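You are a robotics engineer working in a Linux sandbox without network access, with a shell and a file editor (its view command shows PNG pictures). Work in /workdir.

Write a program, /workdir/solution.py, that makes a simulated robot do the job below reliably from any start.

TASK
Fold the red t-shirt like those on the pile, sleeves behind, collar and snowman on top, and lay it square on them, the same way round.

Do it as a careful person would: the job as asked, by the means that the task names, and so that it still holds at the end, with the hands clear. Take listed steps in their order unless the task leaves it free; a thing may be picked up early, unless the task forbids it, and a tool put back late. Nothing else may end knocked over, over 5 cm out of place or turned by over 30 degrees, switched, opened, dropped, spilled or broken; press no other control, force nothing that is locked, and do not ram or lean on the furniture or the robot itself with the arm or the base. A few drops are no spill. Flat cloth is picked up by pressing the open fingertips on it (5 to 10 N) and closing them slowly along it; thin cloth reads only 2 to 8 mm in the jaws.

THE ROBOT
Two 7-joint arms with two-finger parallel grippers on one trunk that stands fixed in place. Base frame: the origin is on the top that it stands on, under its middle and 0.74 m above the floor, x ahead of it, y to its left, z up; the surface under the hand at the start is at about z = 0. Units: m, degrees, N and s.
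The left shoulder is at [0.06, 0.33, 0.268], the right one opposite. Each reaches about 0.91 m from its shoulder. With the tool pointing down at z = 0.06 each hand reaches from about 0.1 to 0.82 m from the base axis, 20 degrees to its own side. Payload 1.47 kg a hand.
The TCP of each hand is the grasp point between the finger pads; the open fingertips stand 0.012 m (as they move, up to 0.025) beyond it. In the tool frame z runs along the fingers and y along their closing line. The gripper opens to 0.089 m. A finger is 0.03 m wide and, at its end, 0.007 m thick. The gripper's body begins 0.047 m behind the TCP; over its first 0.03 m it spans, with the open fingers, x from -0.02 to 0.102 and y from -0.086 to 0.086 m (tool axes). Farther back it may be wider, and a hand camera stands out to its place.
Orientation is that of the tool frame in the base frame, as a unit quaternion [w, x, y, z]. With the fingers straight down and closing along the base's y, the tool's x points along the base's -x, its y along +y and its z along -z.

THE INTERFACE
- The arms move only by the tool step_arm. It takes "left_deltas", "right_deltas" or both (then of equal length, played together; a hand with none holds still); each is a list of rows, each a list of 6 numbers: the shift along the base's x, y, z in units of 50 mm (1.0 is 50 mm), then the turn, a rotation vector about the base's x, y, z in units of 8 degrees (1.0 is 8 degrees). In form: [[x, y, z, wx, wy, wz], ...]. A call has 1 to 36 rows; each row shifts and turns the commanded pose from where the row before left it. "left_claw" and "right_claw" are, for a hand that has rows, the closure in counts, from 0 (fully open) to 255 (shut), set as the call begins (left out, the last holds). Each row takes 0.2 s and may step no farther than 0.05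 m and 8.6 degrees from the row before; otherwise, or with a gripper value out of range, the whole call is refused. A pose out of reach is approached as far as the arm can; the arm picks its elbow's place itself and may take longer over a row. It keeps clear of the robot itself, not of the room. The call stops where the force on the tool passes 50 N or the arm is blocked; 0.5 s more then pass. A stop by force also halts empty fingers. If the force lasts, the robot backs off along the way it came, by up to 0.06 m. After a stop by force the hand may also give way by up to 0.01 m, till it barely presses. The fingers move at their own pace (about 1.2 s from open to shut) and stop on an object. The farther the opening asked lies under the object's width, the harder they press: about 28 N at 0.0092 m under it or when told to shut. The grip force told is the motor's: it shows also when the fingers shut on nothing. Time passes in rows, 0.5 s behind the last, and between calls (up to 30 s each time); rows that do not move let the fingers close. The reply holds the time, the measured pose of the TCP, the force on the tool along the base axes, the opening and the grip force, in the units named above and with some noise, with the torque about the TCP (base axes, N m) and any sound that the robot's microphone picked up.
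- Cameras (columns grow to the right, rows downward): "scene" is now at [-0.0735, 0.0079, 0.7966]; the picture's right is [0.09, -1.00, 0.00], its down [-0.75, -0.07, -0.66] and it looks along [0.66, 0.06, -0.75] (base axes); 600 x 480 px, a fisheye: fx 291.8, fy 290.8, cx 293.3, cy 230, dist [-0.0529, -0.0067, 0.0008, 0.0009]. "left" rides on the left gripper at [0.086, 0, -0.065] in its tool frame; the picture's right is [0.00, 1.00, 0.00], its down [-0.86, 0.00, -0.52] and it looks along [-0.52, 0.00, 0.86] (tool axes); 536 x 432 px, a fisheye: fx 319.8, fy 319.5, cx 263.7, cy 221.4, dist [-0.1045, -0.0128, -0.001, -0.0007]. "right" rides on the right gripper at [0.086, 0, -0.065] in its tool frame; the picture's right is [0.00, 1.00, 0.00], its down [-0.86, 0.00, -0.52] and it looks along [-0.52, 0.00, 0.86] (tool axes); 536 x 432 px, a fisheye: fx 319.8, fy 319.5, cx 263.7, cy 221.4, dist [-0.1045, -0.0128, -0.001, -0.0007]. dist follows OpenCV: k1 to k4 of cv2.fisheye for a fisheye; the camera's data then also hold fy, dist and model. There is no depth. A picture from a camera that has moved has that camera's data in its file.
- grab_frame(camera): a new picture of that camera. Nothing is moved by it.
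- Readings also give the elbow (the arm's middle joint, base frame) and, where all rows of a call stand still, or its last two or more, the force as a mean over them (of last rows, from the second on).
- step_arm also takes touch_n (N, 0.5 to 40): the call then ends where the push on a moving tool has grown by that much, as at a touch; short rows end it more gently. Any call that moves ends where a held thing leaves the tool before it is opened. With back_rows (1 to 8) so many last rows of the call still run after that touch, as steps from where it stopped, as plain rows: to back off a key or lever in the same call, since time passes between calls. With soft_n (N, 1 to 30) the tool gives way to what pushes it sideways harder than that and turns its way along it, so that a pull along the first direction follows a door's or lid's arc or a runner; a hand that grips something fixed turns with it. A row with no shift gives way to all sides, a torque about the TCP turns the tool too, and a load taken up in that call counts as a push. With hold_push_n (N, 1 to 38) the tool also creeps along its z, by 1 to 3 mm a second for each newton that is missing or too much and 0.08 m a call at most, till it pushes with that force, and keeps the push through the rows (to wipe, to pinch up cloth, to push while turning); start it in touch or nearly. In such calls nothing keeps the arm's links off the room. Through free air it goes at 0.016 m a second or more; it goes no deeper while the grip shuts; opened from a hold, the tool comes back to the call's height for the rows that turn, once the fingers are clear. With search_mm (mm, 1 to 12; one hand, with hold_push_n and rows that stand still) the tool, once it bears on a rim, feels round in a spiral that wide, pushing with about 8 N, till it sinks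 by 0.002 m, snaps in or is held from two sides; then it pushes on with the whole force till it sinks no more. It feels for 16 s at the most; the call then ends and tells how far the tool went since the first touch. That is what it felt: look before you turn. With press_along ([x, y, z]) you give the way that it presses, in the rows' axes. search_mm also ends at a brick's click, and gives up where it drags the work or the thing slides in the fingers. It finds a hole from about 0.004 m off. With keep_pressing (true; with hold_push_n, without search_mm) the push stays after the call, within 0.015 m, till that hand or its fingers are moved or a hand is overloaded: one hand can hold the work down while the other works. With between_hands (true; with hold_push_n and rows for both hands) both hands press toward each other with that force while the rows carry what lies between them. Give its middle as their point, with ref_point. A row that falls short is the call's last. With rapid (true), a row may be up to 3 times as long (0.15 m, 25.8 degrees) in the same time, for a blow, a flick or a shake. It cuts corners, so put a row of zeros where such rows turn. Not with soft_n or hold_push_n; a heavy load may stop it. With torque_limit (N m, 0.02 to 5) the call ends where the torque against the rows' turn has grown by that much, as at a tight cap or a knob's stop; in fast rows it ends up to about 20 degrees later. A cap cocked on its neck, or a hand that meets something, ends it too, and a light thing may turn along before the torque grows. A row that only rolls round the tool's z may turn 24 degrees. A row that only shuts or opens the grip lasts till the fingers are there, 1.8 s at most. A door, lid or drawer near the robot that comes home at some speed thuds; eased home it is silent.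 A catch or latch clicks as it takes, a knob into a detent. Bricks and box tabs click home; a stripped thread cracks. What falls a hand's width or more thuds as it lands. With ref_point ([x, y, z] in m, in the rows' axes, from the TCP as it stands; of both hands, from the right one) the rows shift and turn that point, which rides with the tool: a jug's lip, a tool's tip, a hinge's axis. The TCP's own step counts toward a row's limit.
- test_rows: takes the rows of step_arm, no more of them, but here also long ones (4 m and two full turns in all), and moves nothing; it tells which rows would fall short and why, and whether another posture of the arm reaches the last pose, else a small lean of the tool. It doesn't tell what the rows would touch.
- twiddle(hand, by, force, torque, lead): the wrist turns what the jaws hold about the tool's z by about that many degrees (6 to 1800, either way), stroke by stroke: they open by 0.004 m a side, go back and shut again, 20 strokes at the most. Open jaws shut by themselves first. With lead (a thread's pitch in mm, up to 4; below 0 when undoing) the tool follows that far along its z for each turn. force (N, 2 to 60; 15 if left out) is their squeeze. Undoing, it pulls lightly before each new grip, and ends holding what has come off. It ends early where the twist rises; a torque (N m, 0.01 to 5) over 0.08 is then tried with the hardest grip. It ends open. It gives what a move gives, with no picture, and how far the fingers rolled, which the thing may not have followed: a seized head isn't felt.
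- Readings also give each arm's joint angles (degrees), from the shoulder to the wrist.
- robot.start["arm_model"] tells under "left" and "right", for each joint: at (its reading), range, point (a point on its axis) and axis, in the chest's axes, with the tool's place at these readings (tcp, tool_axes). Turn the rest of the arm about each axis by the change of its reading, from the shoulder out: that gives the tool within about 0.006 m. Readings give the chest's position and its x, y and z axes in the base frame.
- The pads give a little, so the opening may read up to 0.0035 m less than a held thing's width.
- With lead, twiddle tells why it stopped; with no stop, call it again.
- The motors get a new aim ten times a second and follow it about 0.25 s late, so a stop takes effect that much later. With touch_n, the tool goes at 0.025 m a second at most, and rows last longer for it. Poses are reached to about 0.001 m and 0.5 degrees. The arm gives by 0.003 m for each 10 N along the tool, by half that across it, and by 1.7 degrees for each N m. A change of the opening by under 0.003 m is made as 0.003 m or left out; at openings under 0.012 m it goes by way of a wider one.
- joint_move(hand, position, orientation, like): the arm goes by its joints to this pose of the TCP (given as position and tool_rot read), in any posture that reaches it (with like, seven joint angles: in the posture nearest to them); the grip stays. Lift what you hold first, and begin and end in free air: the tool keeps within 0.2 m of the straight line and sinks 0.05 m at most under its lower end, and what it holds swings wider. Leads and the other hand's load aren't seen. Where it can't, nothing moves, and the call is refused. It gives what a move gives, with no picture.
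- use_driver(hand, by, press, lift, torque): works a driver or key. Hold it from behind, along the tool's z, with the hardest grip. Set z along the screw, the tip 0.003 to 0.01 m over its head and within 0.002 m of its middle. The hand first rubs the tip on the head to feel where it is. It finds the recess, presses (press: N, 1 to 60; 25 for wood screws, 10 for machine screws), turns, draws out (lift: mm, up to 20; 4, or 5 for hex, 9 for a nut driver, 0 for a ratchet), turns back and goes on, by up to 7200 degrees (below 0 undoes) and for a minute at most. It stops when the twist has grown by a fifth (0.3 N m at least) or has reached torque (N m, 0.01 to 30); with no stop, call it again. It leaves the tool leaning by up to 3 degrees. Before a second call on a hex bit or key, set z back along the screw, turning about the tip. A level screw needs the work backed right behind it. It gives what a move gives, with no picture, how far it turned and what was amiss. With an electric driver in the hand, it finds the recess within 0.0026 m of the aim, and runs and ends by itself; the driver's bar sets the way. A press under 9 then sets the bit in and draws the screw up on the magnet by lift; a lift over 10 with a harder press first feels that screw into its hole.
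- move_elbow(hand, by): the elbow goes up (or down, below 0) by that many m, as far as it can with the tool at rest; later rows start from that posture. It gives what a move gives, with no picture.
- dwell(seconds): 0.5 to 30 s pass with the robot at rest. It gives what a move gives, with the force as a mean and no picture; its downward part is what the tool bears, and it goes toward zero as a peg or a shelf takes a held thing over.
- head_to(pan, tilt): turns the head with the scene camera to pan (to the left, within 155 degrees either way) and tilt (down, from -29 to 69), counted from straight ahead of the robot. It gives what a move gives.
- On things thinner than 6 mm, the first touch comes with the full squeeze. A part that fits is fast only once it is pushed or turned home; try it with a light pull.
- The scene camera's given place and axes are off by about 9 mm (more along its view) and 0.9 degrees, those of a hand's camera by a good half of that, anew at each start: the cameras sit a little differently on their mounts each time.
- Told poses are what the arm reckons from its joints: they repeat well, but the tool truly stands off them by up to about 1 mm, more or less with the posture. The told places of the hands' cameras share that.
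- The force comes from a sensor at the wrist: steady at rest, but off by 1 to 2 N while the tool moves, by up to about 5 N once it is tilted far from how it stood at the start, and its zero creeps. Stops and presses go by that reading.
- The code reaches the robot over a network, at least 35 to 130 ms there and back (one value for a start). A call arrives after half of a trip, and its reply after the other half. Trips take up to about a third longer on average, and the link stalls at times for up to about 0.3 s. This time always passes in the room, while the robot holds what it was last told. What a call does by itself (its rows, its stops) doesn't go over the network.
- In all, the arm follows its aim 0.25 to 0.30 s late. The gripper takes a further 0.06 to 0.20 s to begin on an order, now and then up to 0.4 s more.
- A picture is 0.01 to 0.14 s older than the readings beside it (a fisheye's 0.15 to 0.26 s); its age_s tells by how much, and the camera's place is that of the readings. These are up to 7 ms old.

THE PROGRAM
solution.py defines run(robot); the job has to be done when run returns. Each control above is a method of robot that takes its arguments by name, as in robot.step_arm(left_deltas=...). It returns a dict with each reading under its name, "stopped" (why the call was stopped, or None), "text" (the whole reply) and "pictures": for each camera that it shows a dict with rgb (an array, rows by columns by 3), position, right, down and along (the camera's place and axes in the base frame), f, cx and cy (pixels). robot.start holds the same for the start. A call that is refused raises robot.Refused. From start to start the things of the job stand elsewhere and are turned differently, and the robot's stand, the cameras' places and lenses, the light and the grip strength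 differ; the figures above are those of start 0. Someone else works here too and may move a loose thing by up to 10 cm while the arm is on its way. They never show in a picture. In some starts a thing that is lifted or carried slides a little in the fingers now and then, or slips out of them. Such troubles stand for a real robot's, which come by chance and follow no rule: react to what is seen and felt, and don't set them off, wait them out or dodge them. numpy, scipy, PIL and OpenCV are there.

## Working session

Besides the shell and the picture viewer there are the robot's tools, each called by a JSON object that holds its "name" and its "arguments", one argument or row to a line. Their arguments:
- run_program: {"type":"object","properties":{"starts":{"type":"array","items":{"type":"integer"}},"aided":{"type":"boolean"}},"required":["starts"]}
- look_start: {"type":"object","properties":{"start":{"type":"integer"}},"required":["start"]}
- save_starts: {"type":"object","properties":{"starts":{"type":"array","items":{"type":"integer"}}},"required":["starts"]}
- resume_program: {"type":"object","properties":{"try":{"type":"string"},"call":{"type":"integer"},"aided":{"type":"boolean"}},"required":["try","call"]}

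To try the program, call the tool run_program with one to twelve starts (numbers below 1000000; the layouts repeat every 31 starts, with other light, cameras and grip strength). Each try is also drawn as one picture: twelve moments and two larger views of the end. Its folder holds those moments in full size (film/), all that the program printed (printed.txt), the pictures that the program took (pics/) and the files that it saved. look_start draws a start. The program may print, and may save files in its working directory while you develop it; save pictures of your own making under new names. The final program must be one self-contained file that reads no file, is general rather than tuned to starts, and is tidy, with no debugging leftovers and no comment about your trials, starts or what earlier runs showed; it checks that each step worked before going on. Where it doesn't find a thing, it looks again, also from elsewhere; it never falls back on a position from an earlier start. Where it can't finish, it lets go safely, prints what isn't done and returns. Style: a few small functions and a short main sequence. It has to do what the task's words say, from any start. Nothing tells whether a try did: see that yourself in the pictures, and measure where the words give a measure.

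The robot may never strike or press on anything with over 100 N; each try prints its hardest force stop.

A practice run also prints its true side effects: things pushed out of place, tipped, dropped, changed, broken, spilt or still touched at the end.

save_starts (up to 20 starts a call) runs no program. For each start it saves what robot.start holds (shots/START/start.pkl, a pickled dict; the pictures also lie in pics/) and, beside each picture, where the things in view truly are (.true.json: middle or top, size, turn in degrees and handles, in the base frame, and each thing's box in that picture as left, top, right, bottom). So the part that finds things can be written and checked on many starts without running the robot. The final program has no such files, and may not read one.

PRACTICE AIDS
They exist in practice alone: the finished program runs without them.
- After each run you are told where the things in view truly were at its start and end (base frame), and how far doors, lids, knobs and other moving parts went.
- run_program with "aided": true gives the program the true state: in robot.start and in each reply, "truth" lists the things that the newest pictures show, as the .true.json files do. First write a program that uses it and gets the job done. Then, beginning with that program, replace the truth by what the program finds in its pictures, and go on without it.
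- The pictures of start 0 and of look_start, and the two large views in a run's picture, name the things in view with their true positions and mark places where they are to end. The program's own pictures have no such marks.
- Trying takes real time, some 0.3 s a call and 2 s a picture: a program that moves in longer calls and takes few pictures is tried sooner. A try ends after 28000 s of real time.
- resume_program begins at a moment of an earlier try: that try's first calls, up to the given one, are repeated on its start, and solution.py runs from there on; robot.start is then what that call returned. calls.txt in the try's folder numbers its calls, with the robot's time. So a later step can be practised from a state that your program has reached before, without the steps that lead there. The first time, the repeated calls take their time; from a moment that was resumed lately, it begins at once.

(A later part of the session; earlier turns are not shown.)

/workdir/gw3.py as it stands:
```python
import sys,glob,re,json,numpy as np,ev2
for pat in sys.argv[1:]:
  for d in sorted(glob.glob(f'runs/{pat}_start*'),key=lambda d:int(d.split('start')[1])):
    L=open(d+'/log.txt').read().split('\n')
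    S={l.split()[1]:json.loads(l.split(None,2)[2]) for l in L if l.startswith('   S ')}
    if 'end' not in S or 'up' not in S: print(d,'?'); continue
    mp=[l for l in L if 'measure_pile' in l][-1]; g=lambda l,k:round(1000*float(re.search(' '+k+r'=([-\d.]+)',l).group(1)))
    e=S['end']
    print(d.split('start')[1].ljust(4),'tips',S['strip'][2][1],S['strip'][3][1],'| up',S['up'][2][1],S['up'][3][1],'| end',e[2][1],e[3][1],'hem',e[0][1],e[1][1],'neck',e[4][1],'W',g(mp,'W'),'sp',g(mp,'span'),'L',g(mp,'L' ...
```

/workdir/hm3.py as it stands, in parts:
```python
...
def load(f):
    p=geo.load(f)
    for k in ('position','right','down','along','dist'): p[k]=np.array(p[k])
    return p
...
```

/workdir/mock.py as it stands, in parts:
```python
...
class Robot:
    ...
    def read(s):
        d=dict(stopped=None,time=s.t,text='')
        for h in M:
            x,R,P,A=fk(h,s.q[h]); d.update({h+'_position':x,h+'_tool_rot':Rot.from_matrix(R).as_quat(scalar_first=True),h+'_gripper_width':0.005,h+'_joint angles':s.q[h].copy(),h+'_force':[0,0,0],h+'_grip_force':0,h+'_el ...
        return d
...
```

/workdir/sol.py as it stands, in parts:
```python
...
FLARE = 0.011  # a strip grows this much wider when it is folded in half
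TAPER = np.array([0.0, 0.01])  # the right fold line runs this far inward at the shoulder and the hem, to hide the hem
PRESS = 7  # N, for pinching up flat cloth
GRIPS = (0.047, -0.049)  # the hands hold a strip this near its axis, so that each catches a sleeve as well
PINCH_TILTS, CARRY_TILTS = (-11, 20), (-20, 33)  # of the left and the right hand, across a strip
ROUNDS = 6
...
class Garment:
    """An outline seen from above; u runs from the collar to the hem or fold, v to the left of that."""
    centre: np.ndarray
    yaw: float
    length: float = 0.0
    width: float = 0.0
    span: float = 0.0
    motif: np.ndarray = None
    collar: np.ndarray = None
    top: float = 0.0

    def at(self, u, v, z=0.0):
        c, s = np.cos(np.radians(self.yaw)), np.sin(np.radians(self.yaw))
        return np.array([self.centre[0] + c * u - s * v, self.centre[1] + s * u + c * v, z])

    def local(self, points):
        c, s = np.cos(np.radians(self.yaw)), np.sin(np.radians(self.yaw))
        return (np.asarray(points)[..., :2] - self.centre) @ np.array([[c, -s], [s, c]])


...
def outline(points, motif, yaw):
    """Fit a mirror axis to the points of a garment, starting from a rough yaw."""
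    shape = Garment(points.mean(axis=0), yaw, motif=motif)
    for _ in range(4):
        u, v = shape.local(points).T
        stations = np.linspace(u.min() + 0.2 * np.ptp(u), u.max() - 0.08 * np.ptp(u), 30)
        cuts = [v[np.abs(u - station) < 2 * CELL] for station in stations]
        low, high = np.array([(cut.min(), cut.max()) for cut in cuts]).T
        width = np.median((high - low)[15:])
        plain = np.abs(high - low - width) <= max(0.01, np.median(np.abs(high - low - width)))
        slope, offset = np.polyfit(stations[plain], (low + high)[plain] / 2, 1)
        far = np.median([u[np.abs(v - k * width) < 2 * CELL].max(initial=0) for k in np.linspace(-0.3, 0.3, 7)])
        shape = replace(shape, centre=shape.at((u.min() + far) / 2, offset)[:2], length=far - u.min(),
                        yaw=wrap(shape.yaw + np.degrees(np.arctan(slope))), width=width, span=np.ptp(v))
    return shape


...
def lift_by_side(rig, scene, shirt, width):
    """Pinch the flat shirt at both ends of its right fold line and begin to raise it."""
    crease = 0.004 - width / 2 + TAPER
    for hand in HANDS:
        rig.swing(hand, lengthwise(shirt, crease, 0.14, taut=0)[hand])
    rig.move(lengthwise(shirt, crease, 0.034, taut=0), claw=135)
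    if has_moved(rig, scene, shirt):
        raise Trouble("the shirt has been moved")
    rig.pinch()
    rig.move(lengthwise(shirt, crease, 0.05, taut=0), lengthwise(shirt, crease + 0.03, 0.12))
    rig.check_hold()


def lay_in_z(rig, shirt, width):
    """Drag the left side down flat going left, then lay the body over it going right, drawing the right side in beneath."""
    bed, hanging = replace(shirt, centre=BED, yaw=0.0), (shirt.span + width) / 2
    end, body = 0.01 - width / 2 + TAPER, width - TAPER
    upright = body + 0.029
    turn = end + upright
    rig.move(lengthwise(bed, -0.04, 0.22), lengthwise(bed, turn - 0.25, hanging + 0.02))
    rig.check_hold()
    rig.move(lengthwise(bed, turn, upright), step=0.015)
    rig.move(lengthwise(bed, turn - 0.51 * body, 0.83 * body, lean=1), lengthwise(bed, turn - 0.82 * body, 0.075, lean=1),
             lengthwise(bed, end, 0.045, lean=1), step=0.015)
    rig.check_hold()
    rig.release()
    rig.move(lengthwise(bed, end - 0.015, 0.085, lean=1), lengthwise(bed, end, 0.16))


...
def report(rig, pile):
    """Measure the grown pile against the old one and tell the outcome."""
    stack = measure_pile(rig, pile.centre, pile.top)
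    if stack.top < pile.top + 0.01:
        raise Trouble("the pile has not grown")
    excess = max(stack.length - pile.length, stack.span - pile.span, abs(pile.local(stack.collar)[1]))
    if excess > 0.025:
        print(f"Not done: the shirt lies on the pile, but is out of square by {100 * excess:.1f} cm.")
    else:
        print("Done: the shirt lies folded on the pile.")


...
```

{"name": "run_program", "arguments": {
  "starts": [20,29,32,33,96,102,106,108,109,116,117,119],
  "aided": true
}}

```text
start 20: the program ran to its end; ended at 130 s after 82 calls; force stops 0; side effects: none; picture: runs/077_start20/film.png
truly, at the start (base frame, m): red t-shirt middle [0.255, -0.03, 0.002], its own corners (two of the hem, then the upper outer ends) [[0.473, -0.163, 0.002], [0.446, 0.137, 0.003], [0.134, 0.19, 0.003], [0.174, -0.269, 0.003]], the middle of its top edge [0.076, -0.046, 0.002], 100% lying open; folded red t-shirt middle [0.28, 0.35, 0.051], turned 112.0 degrees; folded red t-shirt middle [0.279, 0.354, 0.03], turned 113.0 degrees; folded red t-shirt middle [0.276, 0.345, 0.01], turned 110.0 degrees; yarn peg middle [0.253, -0.52, 0.065], turned 90.0 degrees; yarn peg middle [0.197, -0.52, 0.065], turned 90.0 degrees; yarn peg middle [0.253, -0.575, 0.065], turned 90.0 degrees
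truly, at the end (base frame, m): red t-shirt middle [0.291, 0.36, 0.074], its own corners (two of the hem, then the upper outer ends) [[0.21, 0.304, 0.068], [0.185, 0.352, 0.07], [0.302, 0.303, 0.071], [0.237, 0.403, 0.086]], the middle of its top edge [0.201, 0.326, 0.069], 25% lying open; folded red t-shirt middle [0.28, 0.35, 0.051], turned 112.0 degrees; yarn peg middle [0.253, -0.52, 0.065], turned 90.0 degrees; folded red t-shirt middle [0.279, 0.354, 0.03], turned 113.0 degrees; yarn peg middle [0.197, -0.52, 0.065], turned 90.0 degrees; folded red t-shirt middle [0.276, 0.345, 0.01], turned 110.0 degrees; yarn peg middle [0.253, -0.575, 0.065], turned 90.0 degrees; yarn peg middle [0.197, -0.575, 0.065], turned 90.0 degrees; peg block middle [0.225, -0.59, 0.015], turned 90.0 degrees; swift arm middle [0.37, -0.63, 0.008], turned 90.0 degrees
Done: the shirt lies folded on the pile.

start 29: the program ran to its end; ended at 133 s after 82 calls; force stops 0; side effects: none; picture: runs/077_start29/film.png
truly, at the start (base frame, m): red t-shirt middle [0.255, -0.03, 0.002], its own corners (two of the hem, then the upper outer ends) [[0.473, -0.163, 0.002], [0.446, 0.137, 0.003], [0.134, 0.19, 0.003], [0.174, -0.269, 0.003]], the middle of its top edge [0.076, -0.046, 0.002], 100% lying open; yarn peg middle [0.253, -0.52, 0.065], turned 90.0 degrees; folded red t-shirt middle [0.327, 0.375, 0.051], turned 99.0 degrees; folded red t-shirt middle [0.327, 0.379, 0.03], turned 101.0 degrees; yarn peg middle [0.197, -0.52, 0.065], turned 90.0 degrees; folded red t-shirt middle [0.323, 0.372, 0.01], turned 98.0 degrees; yarn peg middle [0.253, -0.575, 0.065], turned 90.0 degrees; yarn peg middle [0.197, -0.575, 0.065], turned 90.0 degrees; swift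 arm middle [0.37, -0.63, 0.008], turned 90.0 degrees
truly, at the end (base frame, m): red t-shirt middle [0.34, 0.384, 0.075], its own corners (two of the hem, then the upper outer ends) [[0.256, 0.341, 0.072], [0.246, 0.387, 0.072], [0.304, 0.368, 0.069], [0.302, 0.426, 0.081]], the middle of its top edge [0.249, 0.364, 0.077], 26% lying open; folded red t-shirt middle [0.327, 0.375, 0.051], turned 99.0 degrees; yarn peg middle [0.253, -0.52, 0.065], turned 90.0 degrees; folded red t-shirt middle [0.327, 0.379, 0.03], turned 101.0 degrees; yarn peg middle [0.197, -0.52, 0.065], turned 90.0 degrees; folded red t-shirt middle [0.323, 0.372, 0.01], turned 98.0 degrees; yarn peg middle [0.253, -0.575, 0.065], turned 90.0 degrees; yarn peg middle [0.197, -0.575, 0.065], turned 90.0 degrees; peg block middle [0.225, -0.59, 0.015], turned 90.0 degrees; swift arm middle [0.37, -0.63, 0.008], turned 90.0 degrees
Done: the shirt lies folded on the pile.

start 32: the program ran to its end; ended at 136 s after 82 calls; force stops 0; side effects: none; picture: runs/077_start32/film.png
truly, at the start (base frame, m): red t-shirt middle [0.255, 0.02, 0.002], its own corners (two of the hem, then the upper outer ends) [[0.473, -0.113, 0.002], [0.446, 0.187, 0.003], [0.134, 0.24, 0.003], [0.174, -0.219, 0.003]], the middle of its top edge [0.076, 0.004, 0.002], 100% lying open; folded red t-shirt middle [0.25, 0.424, 0.051], turned 70.0 degrees; folded red t-shirt middle [0.256, 0.431, 0.03], turned 71.0 degrees; folded red t-shirt middle [0.25, 0.427, 0.01], turned 68.0 degrees; yarn peg middle [0.253, -0.47, 0.065], turned 90.0 degrees; yarn peg middle [0.197, -0.47, 0.065], turned 90.0 degrees
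truly, at the end (base frame, m): red t-shirt middle [0.264, 0.426, 0.073], its own corners (two of the hem, then the upper outer ends) [[0.175, 0.444, 0.07], [0.181, 0.485, 0.071], [0.229, 0.379, 0.071], [0.251, 0.494, 0.081]], the middle of its top edge [0.173, 0.465, 0.072], 26% lying open; yarn peg middle [0.253, -0.47, 0.065], turned 90.0 degrees; folded red t-shirt middle [0.25, 0.424, 0.051], turned 70.0 degrees; yarn peg middle [0.197, -0.47, 0.065], turned 90.0 degrees; yarn peg middle [0.253, -0.525, 0.065], turned 90.0 degrees; folded red t-shirt middle [0.256, 0.431, 0.03], turned 71.0 degrees; yarn peg middle [0.197, -0.525, 0.065], turned 90.0 degrees; folded red t-shirt middle [0.25, 0.427, 0.01], turned 68.0 degrees; peg block middle [0.225, -0.54, 0.015], turned 90.0 degrees; swift arm middle [0.37, -0.58, 0.008], turned 90.0 degrees
Done: the shirt lies folded on the pile.

start 33: the program ran to its end; ended at 133 s after 82 calls; force stops 0; side effects: none; picture: runs/077_start33/film.png
truly, at the start (base frame, m): red t-shirt middle [0.255, -0.03, 0.002], its own corners (two of the hem, then the upper outer ends) [[0.473, -0.163, 0.002], [0.446, 0.137, 0.003], [0.134, 0.19, 0.003], [0.174, -0.269, 0.003]], the middle of its top edge [0.076, -0.046, 0.002], 100% lying open; folded red t-shirt middle [0.281, 0.327, 0.051], turned 79.0 degrees; folded red t-shirt middle [0.284, 0.334, 0.03], turned 80.0 degrees; yarn peg middle [0.253, -0.52, 0.065], turned 90.0 degrees; folded red t-shirt middle [0.278, 0.329, 0.01], turned 78.0 degrees; yarn peg middle [0.253, -0.575, 0.065], turned 90.0 degrees; yarn peg middle [0.197, -0.52, 0.065], turned 90.0 degrees; swift arm middle [0.37, -0.63, 0.008], turned 90.0 degrees; yarn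 peg middle [0.197, -0.575, 0.065], turned 90.0 degrees
truly, at the end (base frame, m): red t-shirt middle [0.295, 0.33, 0.074], its own corners (two of the hem, then the upper outer ends) [[0.198, 0.336, 0.074], [0.214, 0.363, 0.076], [0.267, 0.277, 0.071], [0.275, 0.395, 0.079]], the middle of its top edge [0.198, 0.348, 0.077], 26% lying open; folded red t-shirt middle [0.281, 0.327, 0.051], turned 79.0 degrees; yarn peg middle [0.253, -0.52, 0.065], turned 90.0 degrees; folded red t-shirt middle [0.284, 0.334, 0.03], turned 80.0 degrees; yarn peg middle [0.197, -0.52, 0.065], turned 90.0 degrees; folded red t-shirt middle [0.278, 0.329, 0.01], turned 78.0 degrees; yarn peg middle [0.253, -0.575, 0.065], turned 90.0 degrees; yarn peg middle [0.197, -0.575, 0.065], turned 90.0 degrees; peg block middle [0.225, -0.59, 0.015], turned 90.0 degrees; swift arm middle [0.37, -0.63, 0.008], turned 90.0 degrees
Done: the shirt lies folded on the pile.

start 96: the program ran to its end; ended at 132 s after 82 calls; force stops 0; side effects: none; picture: runs/077_start96/film.png
truly, at the start (base frame, m): red t-shirt middle [0.255, -0.03, 0.002], its own corners (two of the hem, then the upper outer ends) [[0.473, -0.163, 0.002], [0.446, 0.137, 0.003], [0.134, 0.19, 0.003], [0.174, -0.269, 0.003]], the middle of its top edge [0.076, -0.046, 0.002], 100% lying open; folded red t-shirt middle [0.285, 0.364, 0.051], turned 90.0 degrees; folded red t-shirt middle [0.285, 0.37, 0.03], turned 91.0 degrees; yarn peg middle [0.253, -0.52, 0.065], turned 90.0 degrees; folded red t-shirt middle [0.28, 0.364, 0.01], turned 88.0 degrees
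truly, at the end (base frame, m): red t-shirt middle [0.301, 0.366, 0.075], its own corners (two of the hem, then the upper outer ends) [[0.216, 0.355, 0.069], [0.203, 0.377, 0.073], [0.274, 0.318, 0.082], [0.273, 0.422, 0.075]], the middle of its top edge [0.204, 0.363, 0.077], 25% lying open; folded red t-shirt middle [0.285, 0.364, 0.051], turned 90.0 degrees; yarn peg middle [0.253, -0.52, 0.065], turned 90.0 degrees; folded red t-shirt middle [0.286, 0.37, 0.03], turned 91.0 degrees; yarn peg middle [0.197, -0.52, 0.065], turned 90.0 degrees; folded red t-shirt middle [0.28, 0.364, 0.01], turned 88.0 degrees; yarn peg middle [0.253, -0.575, 0.065], turned 90.0 degrees; yarn peg middle [0.197, -0.575, 0.065], turned 90.0 degrees; peg block middle [0.225, -0.59, 0.015], turned 90.0 degrees; swift arm middle [0.37, -0.63, 0.008], turned 90.0 degrees
Done: the shirt lies folded on the pile.

start 102: the program ran to its end; ended at 128 s after 82 calls; force stops 0; side effects: none; picture: runs/077_start102/film.png
truly, at the start (base frame, m): red t-shirt middle [0.255, -0.03, 0.002], its own corners (two of the hem, then the upper outer ends) [[0.473, -0.163, 0.002], [0.446, 0.137, 0.003], [0.134, 0.19, 0.003], [0.174, -0.269, 0.003]], the middle of its top edge [0.076, -0.046, 0.002], 100% lying open; folded red t-shirt middle [0.318, 0.307, 0.051], turned 115.0 degrees; yarn peg middle [0.253, -0.52, 0.065], turned 90.0 degrees; folded red t-shirt middle [0.317, 0.313, 0.03], turned 116.0 degrees; folded red t-shirt middle [0.314, 0.304, 0.01], turned 113.0 degrees; yarn peg middle [0.253, -0.575, 0.065], turned 90.0 degrees; swift arm middle [0.37, -0.63, 0.008], turned 90.0 degrees
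truly, at the end (base frame, m): red t-shirt middle [0.326, 0.317, 0.073], its own corners (two of the hem, then the upper outer ends) [[0.253, 0.259, 0.069], [0.231, 0.295, 0.07], [0.327, 0.263, 0.073], [0.268, 0.355, 0.075]], the middle of its top edge [0.237, 0.277, 0.071], 26% lying open; folded red t-shirt middle [0.318, 0.307, 0.051], turned 115.0 degrees; yarn peg middle [0.253, -0.52, 0.065], turned 90.0 degrees; folded red t-shirt middle [0.317, 0.313, 0.03], turned 116.0 degrees; yarn peg middle [0.197, -0.52, 0.065], turned 90.0 degrees; folded red t-shirt middle [0.314, 0.304, 0.01], turned 113.0 degrees; yarn peg middle [0.253, -0.575, 0.065], turned 90.0 degrees; yarn peg middle [0.197, -0.575, 0.065], turned 90.0 degrees; peg block middle [0.225, -0.59, 0.015], turned 90.0 degrees; swift arm middle [0.37, -0.63, 0.008], turned 90.0 degrees
Done: the shirt lies folded on the pile.

start 106: the program ran to its end; ended at 135 s after 82 calls; force stops 0; side effects: none; picture: runs/077_start106/film.png
truly, at the start (base frame, m): red t-shirt middle [0.255, -0.03, 0.002], its own corners (two of the hem, then the upper outer ends) [[0.473, -0.163, 0.002], [0.446, 0.137, 0.003], [0.134, 0.19, 0.003], [0.174, -0.269, 0.003]], the middle of its top edge [0.076, -0.046, 0.002], 100% lying open; folded red t-shirt middle [0.322, 0.348, 0.051], turned 96.0 degrees; folded red t-shirt middle [0.322, 0.351, 0.03], turned 97.0 degrees; folded red t-shirt middle [0.317, 0.345, 0.01], turned 94.0 degrees; yarn peg middle [0.253, -0.52, 0.065], turned 90.0 degrees; yarn peg middle [0.197, -0.52, 0.065], turned 90.0 degrees; yarn peg middle [0.253, -0.575, 0.065], turned 90.0 degrees
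truly, at the end (base frame, m): red t-shirt middle [0.341, 0.354, 0.075], its own corners (two of the hem, then the upper outer ends) [[0.254, 0.324, 0.071], [0.256, 0.368, 0.071], [0.322, 0.297, 0.074], [0.307, 0.415, 0.076]], the middle of its top edge [0.24, 0.345, 0.066], 26% lying open; folded red t-shirt middle [0.322, 0.348, 0.051], turned 96.0 degrees; yarn peg middle [0.253, -0.52, 0.065], turned 90.0 degrees; folded red t-shirt middle [0.322, 0.351, 0.03], turned 97.0 degrees; yarn peg middle [0.197, -0.52, 0.065], turned 90.0 degrees; folded red t-shirt middle [0.317, 0.345, 0.01], turned 94.0 degrees; yarn peg middle [0.253, -0.575, 0.065], turned 90.0 degrees; yarn peg middle [0.197, -0.575, 0.065], turned 90.0 degrees; peg block middle [0.225, -0.59, 0.015], turned 90.0 degrees; swift arm middle [0.37, -0.63, 0.008], turned 90.0 degrees
Done: the shirt lies folded on the pile.

start 108: the program ran to its end; ended at 135 s after 82 calls; force stops 0; side effects: none; picture: runs/077_start108/film.png
truly, at the start (base frame, m): red t-shirt middle [0.255, -0.03, 0.002], its own corners (two of the hem, then the upper outer ends) [[0.473, -0.163, 0.002], [0.446, 0.137, 0.003], [0.134, 0.19, 0.003], [0.174, -0.269, 0.003]], the middle of its top edge [0.076, -0.046, 0.002], 100% lying open; folded red t-shirt middle [0.285, 0.386, 0.051], turned 98.0 degrees; yarn peg middle [0.253, -0.52, 0.065], turned 90.0 degrees; folded red t-shirt middle [0.285, 0.39, 0.03], turned 99.0 degrees; folded red t-shirt middle [0.28, 0.383, 0.01], turned 97.0 degrees; yarn peg middle [0.197, -0.52, 0.065], turned 90.0 degrees; yarn peg middle [0.253, -0.575, 0.065], turned 90.0 degrees
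truly, at the end (base frame, m): red t-shirt middle [0.295, 0.389, 0.074], its own corners (two of the hem, then the upper outer ends) [[0.208, 0.368, 0.074], [0.201, 0.396, 0.071], [0.277, 0.347, 0.073], [0.258, 0.439, 0.078]], the middle of its top edge [0.202, 0.365, 0.075], 26% lying open; folded red t-shirt middle [0.285, 0.386, 0.051], turned 98.0 degrees; yarn peg middle [0.253, -0.52, 0.065], turned 90.0 degrees; folded red t-shirt middle [0.285, 0.39, 0.03], turned 99.0 degrees; yarn peg middle [0.197, -0.52, 0.065], turned 90.0 degrees; folded red t-shirt middle [0.28, 0.383, 0.01], turned 97.0 degrees; yarn peg middle [0.253, -0.575, 0.065], turned 90.0 degrees; yarn peg middle [0.197, -0.575, 0.065], turned 90.0 degrees; peg block middle [0.225, -0.59, 0.015], turned 90.0 degrees; swift arm middle [0.37, -0.63, 0.008], turned 90.0 degrees
Done: the shirt lies folded on the pile.

start 109: the program ran to its end; ended at 133 s after 82 calls; force stops 0; side effects: none; picture: runs/077_start109/film.png
truly, at the start (base frame, m): red t-shirt middle [0.255, -0.03, 0.002], its own corners (two of the hem, then the upper outer ends) [[0.473, -0.163, 0.002], [0.446, 0.137, 0.003], [0.134, 0.19, 0.003], [0.174, -0.269, 0.003]], the middle of its top edge [0.076, -0.046, 0.002], 100% lying open; yarn peg middle [0.253, -0.52, 0.065], turned 90.0 degrees; folded red t-shirt middle [0.276, 0.336, 0.051], turned 121.0 degrees; yarn peg middle [0.197, -0.52, 0.065], turned 90.0 degrees; folded red t-shirt middle [0.275, 0.346, 0.03], turned 122.0 degrees; yarn peg middle [0.253, -0.575, 0.065], turned 90.0 degrees; folded red t-shirt middle [0.274, 0.337, 0.01], turned 120.0 degrees; yarn peg middle [0.197, -0.575, 0.065], turned 90.0 degrees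; swift arm middle [0.37, -0.63, 0.008], turned 90.0 degrees; peg block middle [0.225, -0.59, 0.015], turned 90.0 degrees
truly, at the end (base frame, m): red t-shirt middle [0.285, 0.345, 0.075], its own corners (two of the hem, then the upper outer ends) [[0.224, 0.286, 0.07], [0.2, 0.31, 0.072], [0.284, 0.292, 0.082], [0.228, 0.363, 0.083]], the middle of its top edge [0.202, 0.294, 0.07], 27% lying open; folded red t-shirt middle [0.276, 0.336, 0.051], turned 121.0 degrees; yarn peg middle [0.253, -0.52, 0.065], turned 90.0 degrees; folded red t-shirt middle [0.275, 0.346, 0.03], turned 122.0 degrees; yarn peg middle [0.197, -0.52, 0.065], turned 90.0 degrees; folded red t-shirt middle [0.274, 0.337, 0.01], turned 120.0 degrees; yarn peg middle [0.253, -0.575, 0.065], turned 90.0 degrees; yarn peg middle [0.197, -0.575, 0.065], turned 90.0 degrees; peg block middle [0.225, -0.59, 0.015], turned 90.0 degrees; swift arm middle [0.37, -0.63, 0.008], turned 90.0 degrees
Done: the shirt lies folded on the pile.

start 116: the program ran to its end; ended at 129 s after 82 calls; force stops 0; side effects: none; picture: runs/077_start116/film.png
truly, at the start (base frame, m): red t-shirt middle [0.255, -0.03, 0.002], its own corners (two of the hem, then the upper outer ends) [[0.473, -0.163, 0.002], [0.446, 0.137, 0.003], [0.134, 0.19, 0.003], [0.174, -0.269, 0.003]], the middle of its top edge [0.076, -0.046, 0.002], 100% lying open; folded red t-shirt middle [0.357, 0.366, 0.051], turned 97.0 degrees; folded red t-shirt middle [0.357, 0.37, 0.03], turned 98.0 degrees; yarn peg middle [0.253, -0.52, 0.065], turned 90.0 degrees; folded red t-shirt middle [0.352, 0.363, 0.01], turned 96.0 degrees; yarn peg middle [0.197, -0.52, 0.065], turned 90.0 degrees; yarn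 peg middle [0.253, -0.575, 0.065], turned 90.0 degrees
truly, at the end (base frame, m): red t-shirt middle [0.37, 0.37, 0.074], its own corners (two of the hem, then the upper outer ends) [[0.276, 0.334, 0.068], [0.272, 0.378, 0.07], [0.357, 0.314, 0.074], [0.336, 0.429, 0.075]], the middle of its top edge [0.276, 0.353, 0.07], 25% lying open; folded red t-shirt middle [0.357, 0.366, 0.051], turned 97.0 degrees; yarn peg middle [0.253, -0.52, 0.065], turned 90.0 degrees; folded red t-shirt middle [0.357, 0.37, 0.03], turned 98.0 degrees; yarn peg middle [0.197, -0.52, 0.065], turned 90.0 degrees; folded red t-shirt middle [0.352, 0.363, 0.01], turned 96.0 degrees; yarn peg middle [0.253, -0.575, 0.065], turned 90.0 degrees; yarn peg middle [0.197, -0.575, 0.065], turned 90.0 degrees; peg block middle [0.225, -0.59, 0.015], turned 90.0 degrees; swift arm middle [0.37, -0.63, 0.008], turned 90.0 degrees
Done: the shirt lies folded on the pile.

start 117: the program ran to its end; ended at 138 s after 82 calls; force stops 0; side effects: none; picture: runs/077_start117/film.png
truly, at the start (base frame, m): red t-shirt middle [0.255, -0.03, 0.002], its own corners (two of the hem, then the upper outer ends) [[0.473, -0.163, 0.002], [0.446, 0.137, 0.003], [0.134, 0.19, 0.003], [0.174, -0.269, 0.003]], the middle of its top edge [0.076, -0.046, 0.002], 100% lying open; folded red t-shirt middle [0.272, 0.386, 0.051], turned 115.0 degrees; folded red t-shirt middle [0.272, 0.392, 0.03], turned 116.0 degrees; folded red t-shirt middle [0.269, 0.383, 0.01], turned 114.0 degrees; yarn peg middle [0.253, -0.52, 0.065], turned 90.0 degrees; yarn peg middle [0.197, -0.52, 0.065], turned 90.0 degrees
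truly, at the end (base frame, m): red t-shirt middle [0.286, 0.397, 0.074], its own corners (two of the hem, then the upper outer ends) [[0.218, 0.327, 0.071], [0.199, 0.37, 0.076], [0.273, 0.345, 0.07], [0.236, 0.423, 0.075]], the middle of its top edge [0.2, 0.356, 0.077], 26% lying open; folded red t-shirt middle [0.273, 0.386, 0.051], turned 115.0 degrees; yarn peg middle [0.253, -0.52, 0.065], turned 90.0 degrees; folded red t-shirt middle [0.272, 0.392, 0.03], turned 116.0 degrees; yarn peg middle [0.197, -0.52, 0.065], turned 90.0 degrees; folded red t-shirt middle [0.269, 0.383, 0.01], turned 114.0 degrees; yarn peg middle [0.253, -0.575, 0.065], turned 90.0 degrees; yarn peg middle [0.197, -0.575, 0.065], turned 90.0 degrees; peg block middle [0.225, -0.59, 0.015], turned 90.0 degrees; swift arm middle [0.37, -0.63, 0.008], turned 90.0 degrees
Done: the shirt lies folded on the pile.

start 119: the program ran to its end; ended at 126 s after 82 calls; force stops 0; side effects: none; picture: runs/077_start119/film.png
truly, at the start (base frame, m): red t-shirt middle [0.255, -0.03, 0.002], its own corners (two of the hem, then the upper outer ends) [[0.473, -0.163, 0.002], [0.446, 0.137, 0.003], [0.134, 0.19, 0.003], [0.174, -0.269, 0.003]], the middle of its top edge [0.076, -0.046, 0.002], 100% lying open; yarn peg middle [0.253, -0.52, 0.065], turned 90.0 degrees; folded red t-shirt middle [0.286, 0.363, 0.051], turned 62.0 degrees; yarn peg middle [0.253, -0.575, 0.065], turned 90.0 degrees; yarn peg middle [0.197, -0.52, 0.065], turned 90.0 degrees; folded red t-shirt middle [0.295, 0.369, 0.03], turned 63.0 degrees; folded red t-shirt middle [0.287, 0.365, 0.01], turned 60.0 degrees; swift arm middle [0.37, -0.63, 0.008], turned 90.0 degrees; yarn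 peg middle [0.197, -0.575, 0.065], turned 90.0 degrees
truly, at the end (base frame, m): red t-shirt middle [0.301, 0.362, 0.074], its own corners (two of the hem, then the upper outer ends) [[0.209, 0.386, 0.075], [0.238, 0.412, 0.077], [0.252, 0.336, 0.072], [0.303, 0.423, 0.075]], the middle of its top edge [0.216, 0.413, 0.073], 27% lying open; folded red t-shirt middle [0.286, 0.363, 0.051], turned 62.0 degrees; yarn peg middle [0.253, -0.52, 0.065], turned 90.0 degrees; folded red t-shirt middle [0.295, 0.369, 0.03], turned 63.0 degrees; yarn peg middle [0.197, -0.52, 0.065], turned 90.0 degrees; folded red t-shirt middle [0.288, 0.365, 0.01], turned 60.0 degrees; yarn peg middle [0.253, -0.575, 0.065], turned 90.0 degrees; yarn peg middle [0.197, -0.575, 0.065], turned 90.0 degrees; peg block middle [0.225, -0.59, 0.015], turned 90.0 degrees; swift arm middle [0.37, -0.63, 0.008], turned 90.0 degrees
Done: the shirt lies folded on the pile.
```

```bash
cd /workdir && cp sol.py solution.py; r=$(ls runs | tail -1 | cut -c1-3); python3 gw3.py $r; python3 ev2.py $r -q
```

```text
20   tips -66 62 | up -60 59 | end -56 62 hem -19 35 neck 5 W 157 sp 163 L 197
29   tips -58 52 | up 0 46 | end -6 52 hem -24 23 neck 0 W 159 sp 170 L 198
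32   tips -68 61 | up -54 57 | end -54 62 hem -10 30 neck 9 W 157 sp 163 L 201
33   tips -65 61 | up -61 52 | end -56 62 hem -10 19 neck 2 W 154 sp 165 L 198
96   tips -64 57 | up -57 50 | end -47 57 hem -10 12 neck -2 W 156 sp 161 L 198
102  tips -65 62 | up -51 54 | end -48 61 hem -19 23 neck 4 W 158 sp 170 L 192
106  tips -66 59 | up -59 54 | end -55 64 hem -21 22 neck 1 W 154 sp 162 L 194
108  tips -61 59 | up -48 51 | end -39 55 hem -8 21 neck -10 W 160 sp 166 L 196
109  tips -60 55 | up -49 46 | end -44 46 hem -17 16 neck 1 W 155 sp 164 L 188
116  tips -62 63 | up -59 52 | end -55 62 hem -25 19 neck -6 W 157 sp 164 L 189
117  tips -60 54 | up -52 49 | end -38 48 hem -31 16 neck 3 W 162 sp 177 L 186
119  tips -62 52 | up -49 48 | end -42 58 hem -18 18 neck 9 W 158 sp 173 L 199
        left right fold collar dW dL stick fill motif yaw rough
077 mean 1.8 -2.9 5.9 6.4 -1.2 12.3 3.9 90.2 -1.7 -2.9 3.2 | sd 3.4 2.3 2.6 2.9 4.3 4.2 1.3 0.9 3.0 2.1 0.6 | stick>15: 0 >12: 0 max edge 11
```

View /workdir/tmp/e.png

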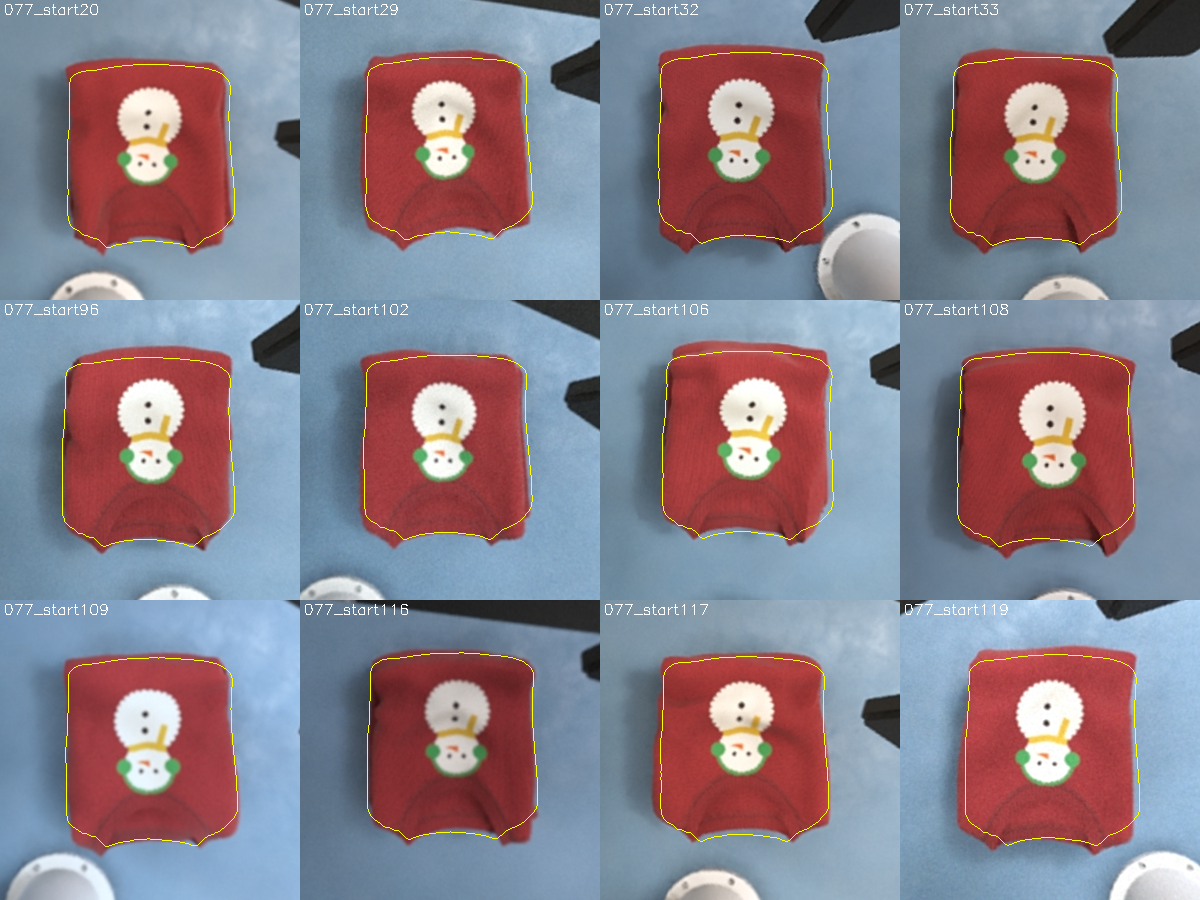

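```bash
cd /workdir && python3 - <<'E'
s=open('sol_v12.py').read()
def rep(a,b):
    global s
    assert s.count(a)==1,a
    s=s.replace(a,b)
rep('''TAPER = np.array([0.0, 0.01])  # the right fold line runs this far inward at the shoulder and the hem, to hide the hem
''','''RIGHT_TUCK = np.array([0.0, 0.01])  # the right fold line runs this far inward at the shoulder and the hem, to hide the hem
LEFT_TUCK = np.array([0.002, 0.0])  # the left one likewise, to bring its sleeve under the right hand's second pinch
''')
rep('''GRIPS = (0.047, -0.049)  # the hands hold a strip this near its axis, so that each catches a sleeve as well
''','''GRIPS = (0.055, -0.041)  # the hands' places across a strip; the right one catches the lowest sleeve as well
''')
rep("crease = 0.004 - width / 2 + TAPER","crease = 0.002 - width / 2 + RIGHT_TUCK")
rep("end, body = 0.01 - width / 2 + TAPER, width - TAPER","end, body = 0.01 - width / 2 + RIGHT_TUCK, width - RIGHT_TUCK - LEFT_TUCK")
rep('''    collar: np.ndarray = None
''','''    collar: np.ndarray = None
    points: np.ndarray = None
''')
rep("shape = Garment(points.mean(axis=0), yaw, motif=motif)","shape = Garment(points.mean(axis=0), yaw, motif=motif, points=points)")
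rep('''    excess = max(stack.length - pile.length, stack.span - pile.span, abs(pile.local(stack.collar)[1]))
    if excess > 0.025:
        print(f"Not done: the shirt lies on the pile, but is out of square by {100 * excess:.1f} cm.")
''','''    misfit = max(stack.length - pile.length, stack.span - pile.span, abs(pile.local(stack.collar)[1]))
    overhang = (np.abs(pile.local(stack.points)) - [pile.length / 2, pile.span / 2]).max()
    if misfit > 0.025:
        print(f"Not done: the shirt lies on the pile, but is out of square by {100 * misfit:.1f} cm.")
    elif overhang > 0.015:
        print(f"Not done: the shirt lies on the pile, but sticks out by {100 * overhang:.1f} cm.")
''')
open('sol.py','w').write(s); open('sol_v13.py','w').write(s); open('solution.py','w').write(s)
E
python3 sk.py 058 059 067 069 070 071 >/dev/null; python3 - <<'E'
import pickle,sol,numpy as np
A=[]
for d,r in pickle.load(open('/workdir/tmp/sk.pkl','rb')):
    if not isinstance(r,tuple): continue
    err,p,out=r; s=out[0]
    o=1000*(np.abs(p.local(s.points))-[p.length/2,p.span/2]).max(0); A.append(o)
    if o.max()>11: print(d[5:],o.round())
A=np.array(A); print(len(A),A.mean(0),A.std(0))
E
```

```text
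058_start376 [ 7. 14.]
058_start669 [ 6. 12.]
071_start1103 [12. -3.]
071_start1109 [10. 17.]
60 [6.54084811 2.84231773] [2.15357949 4.95556178]
```

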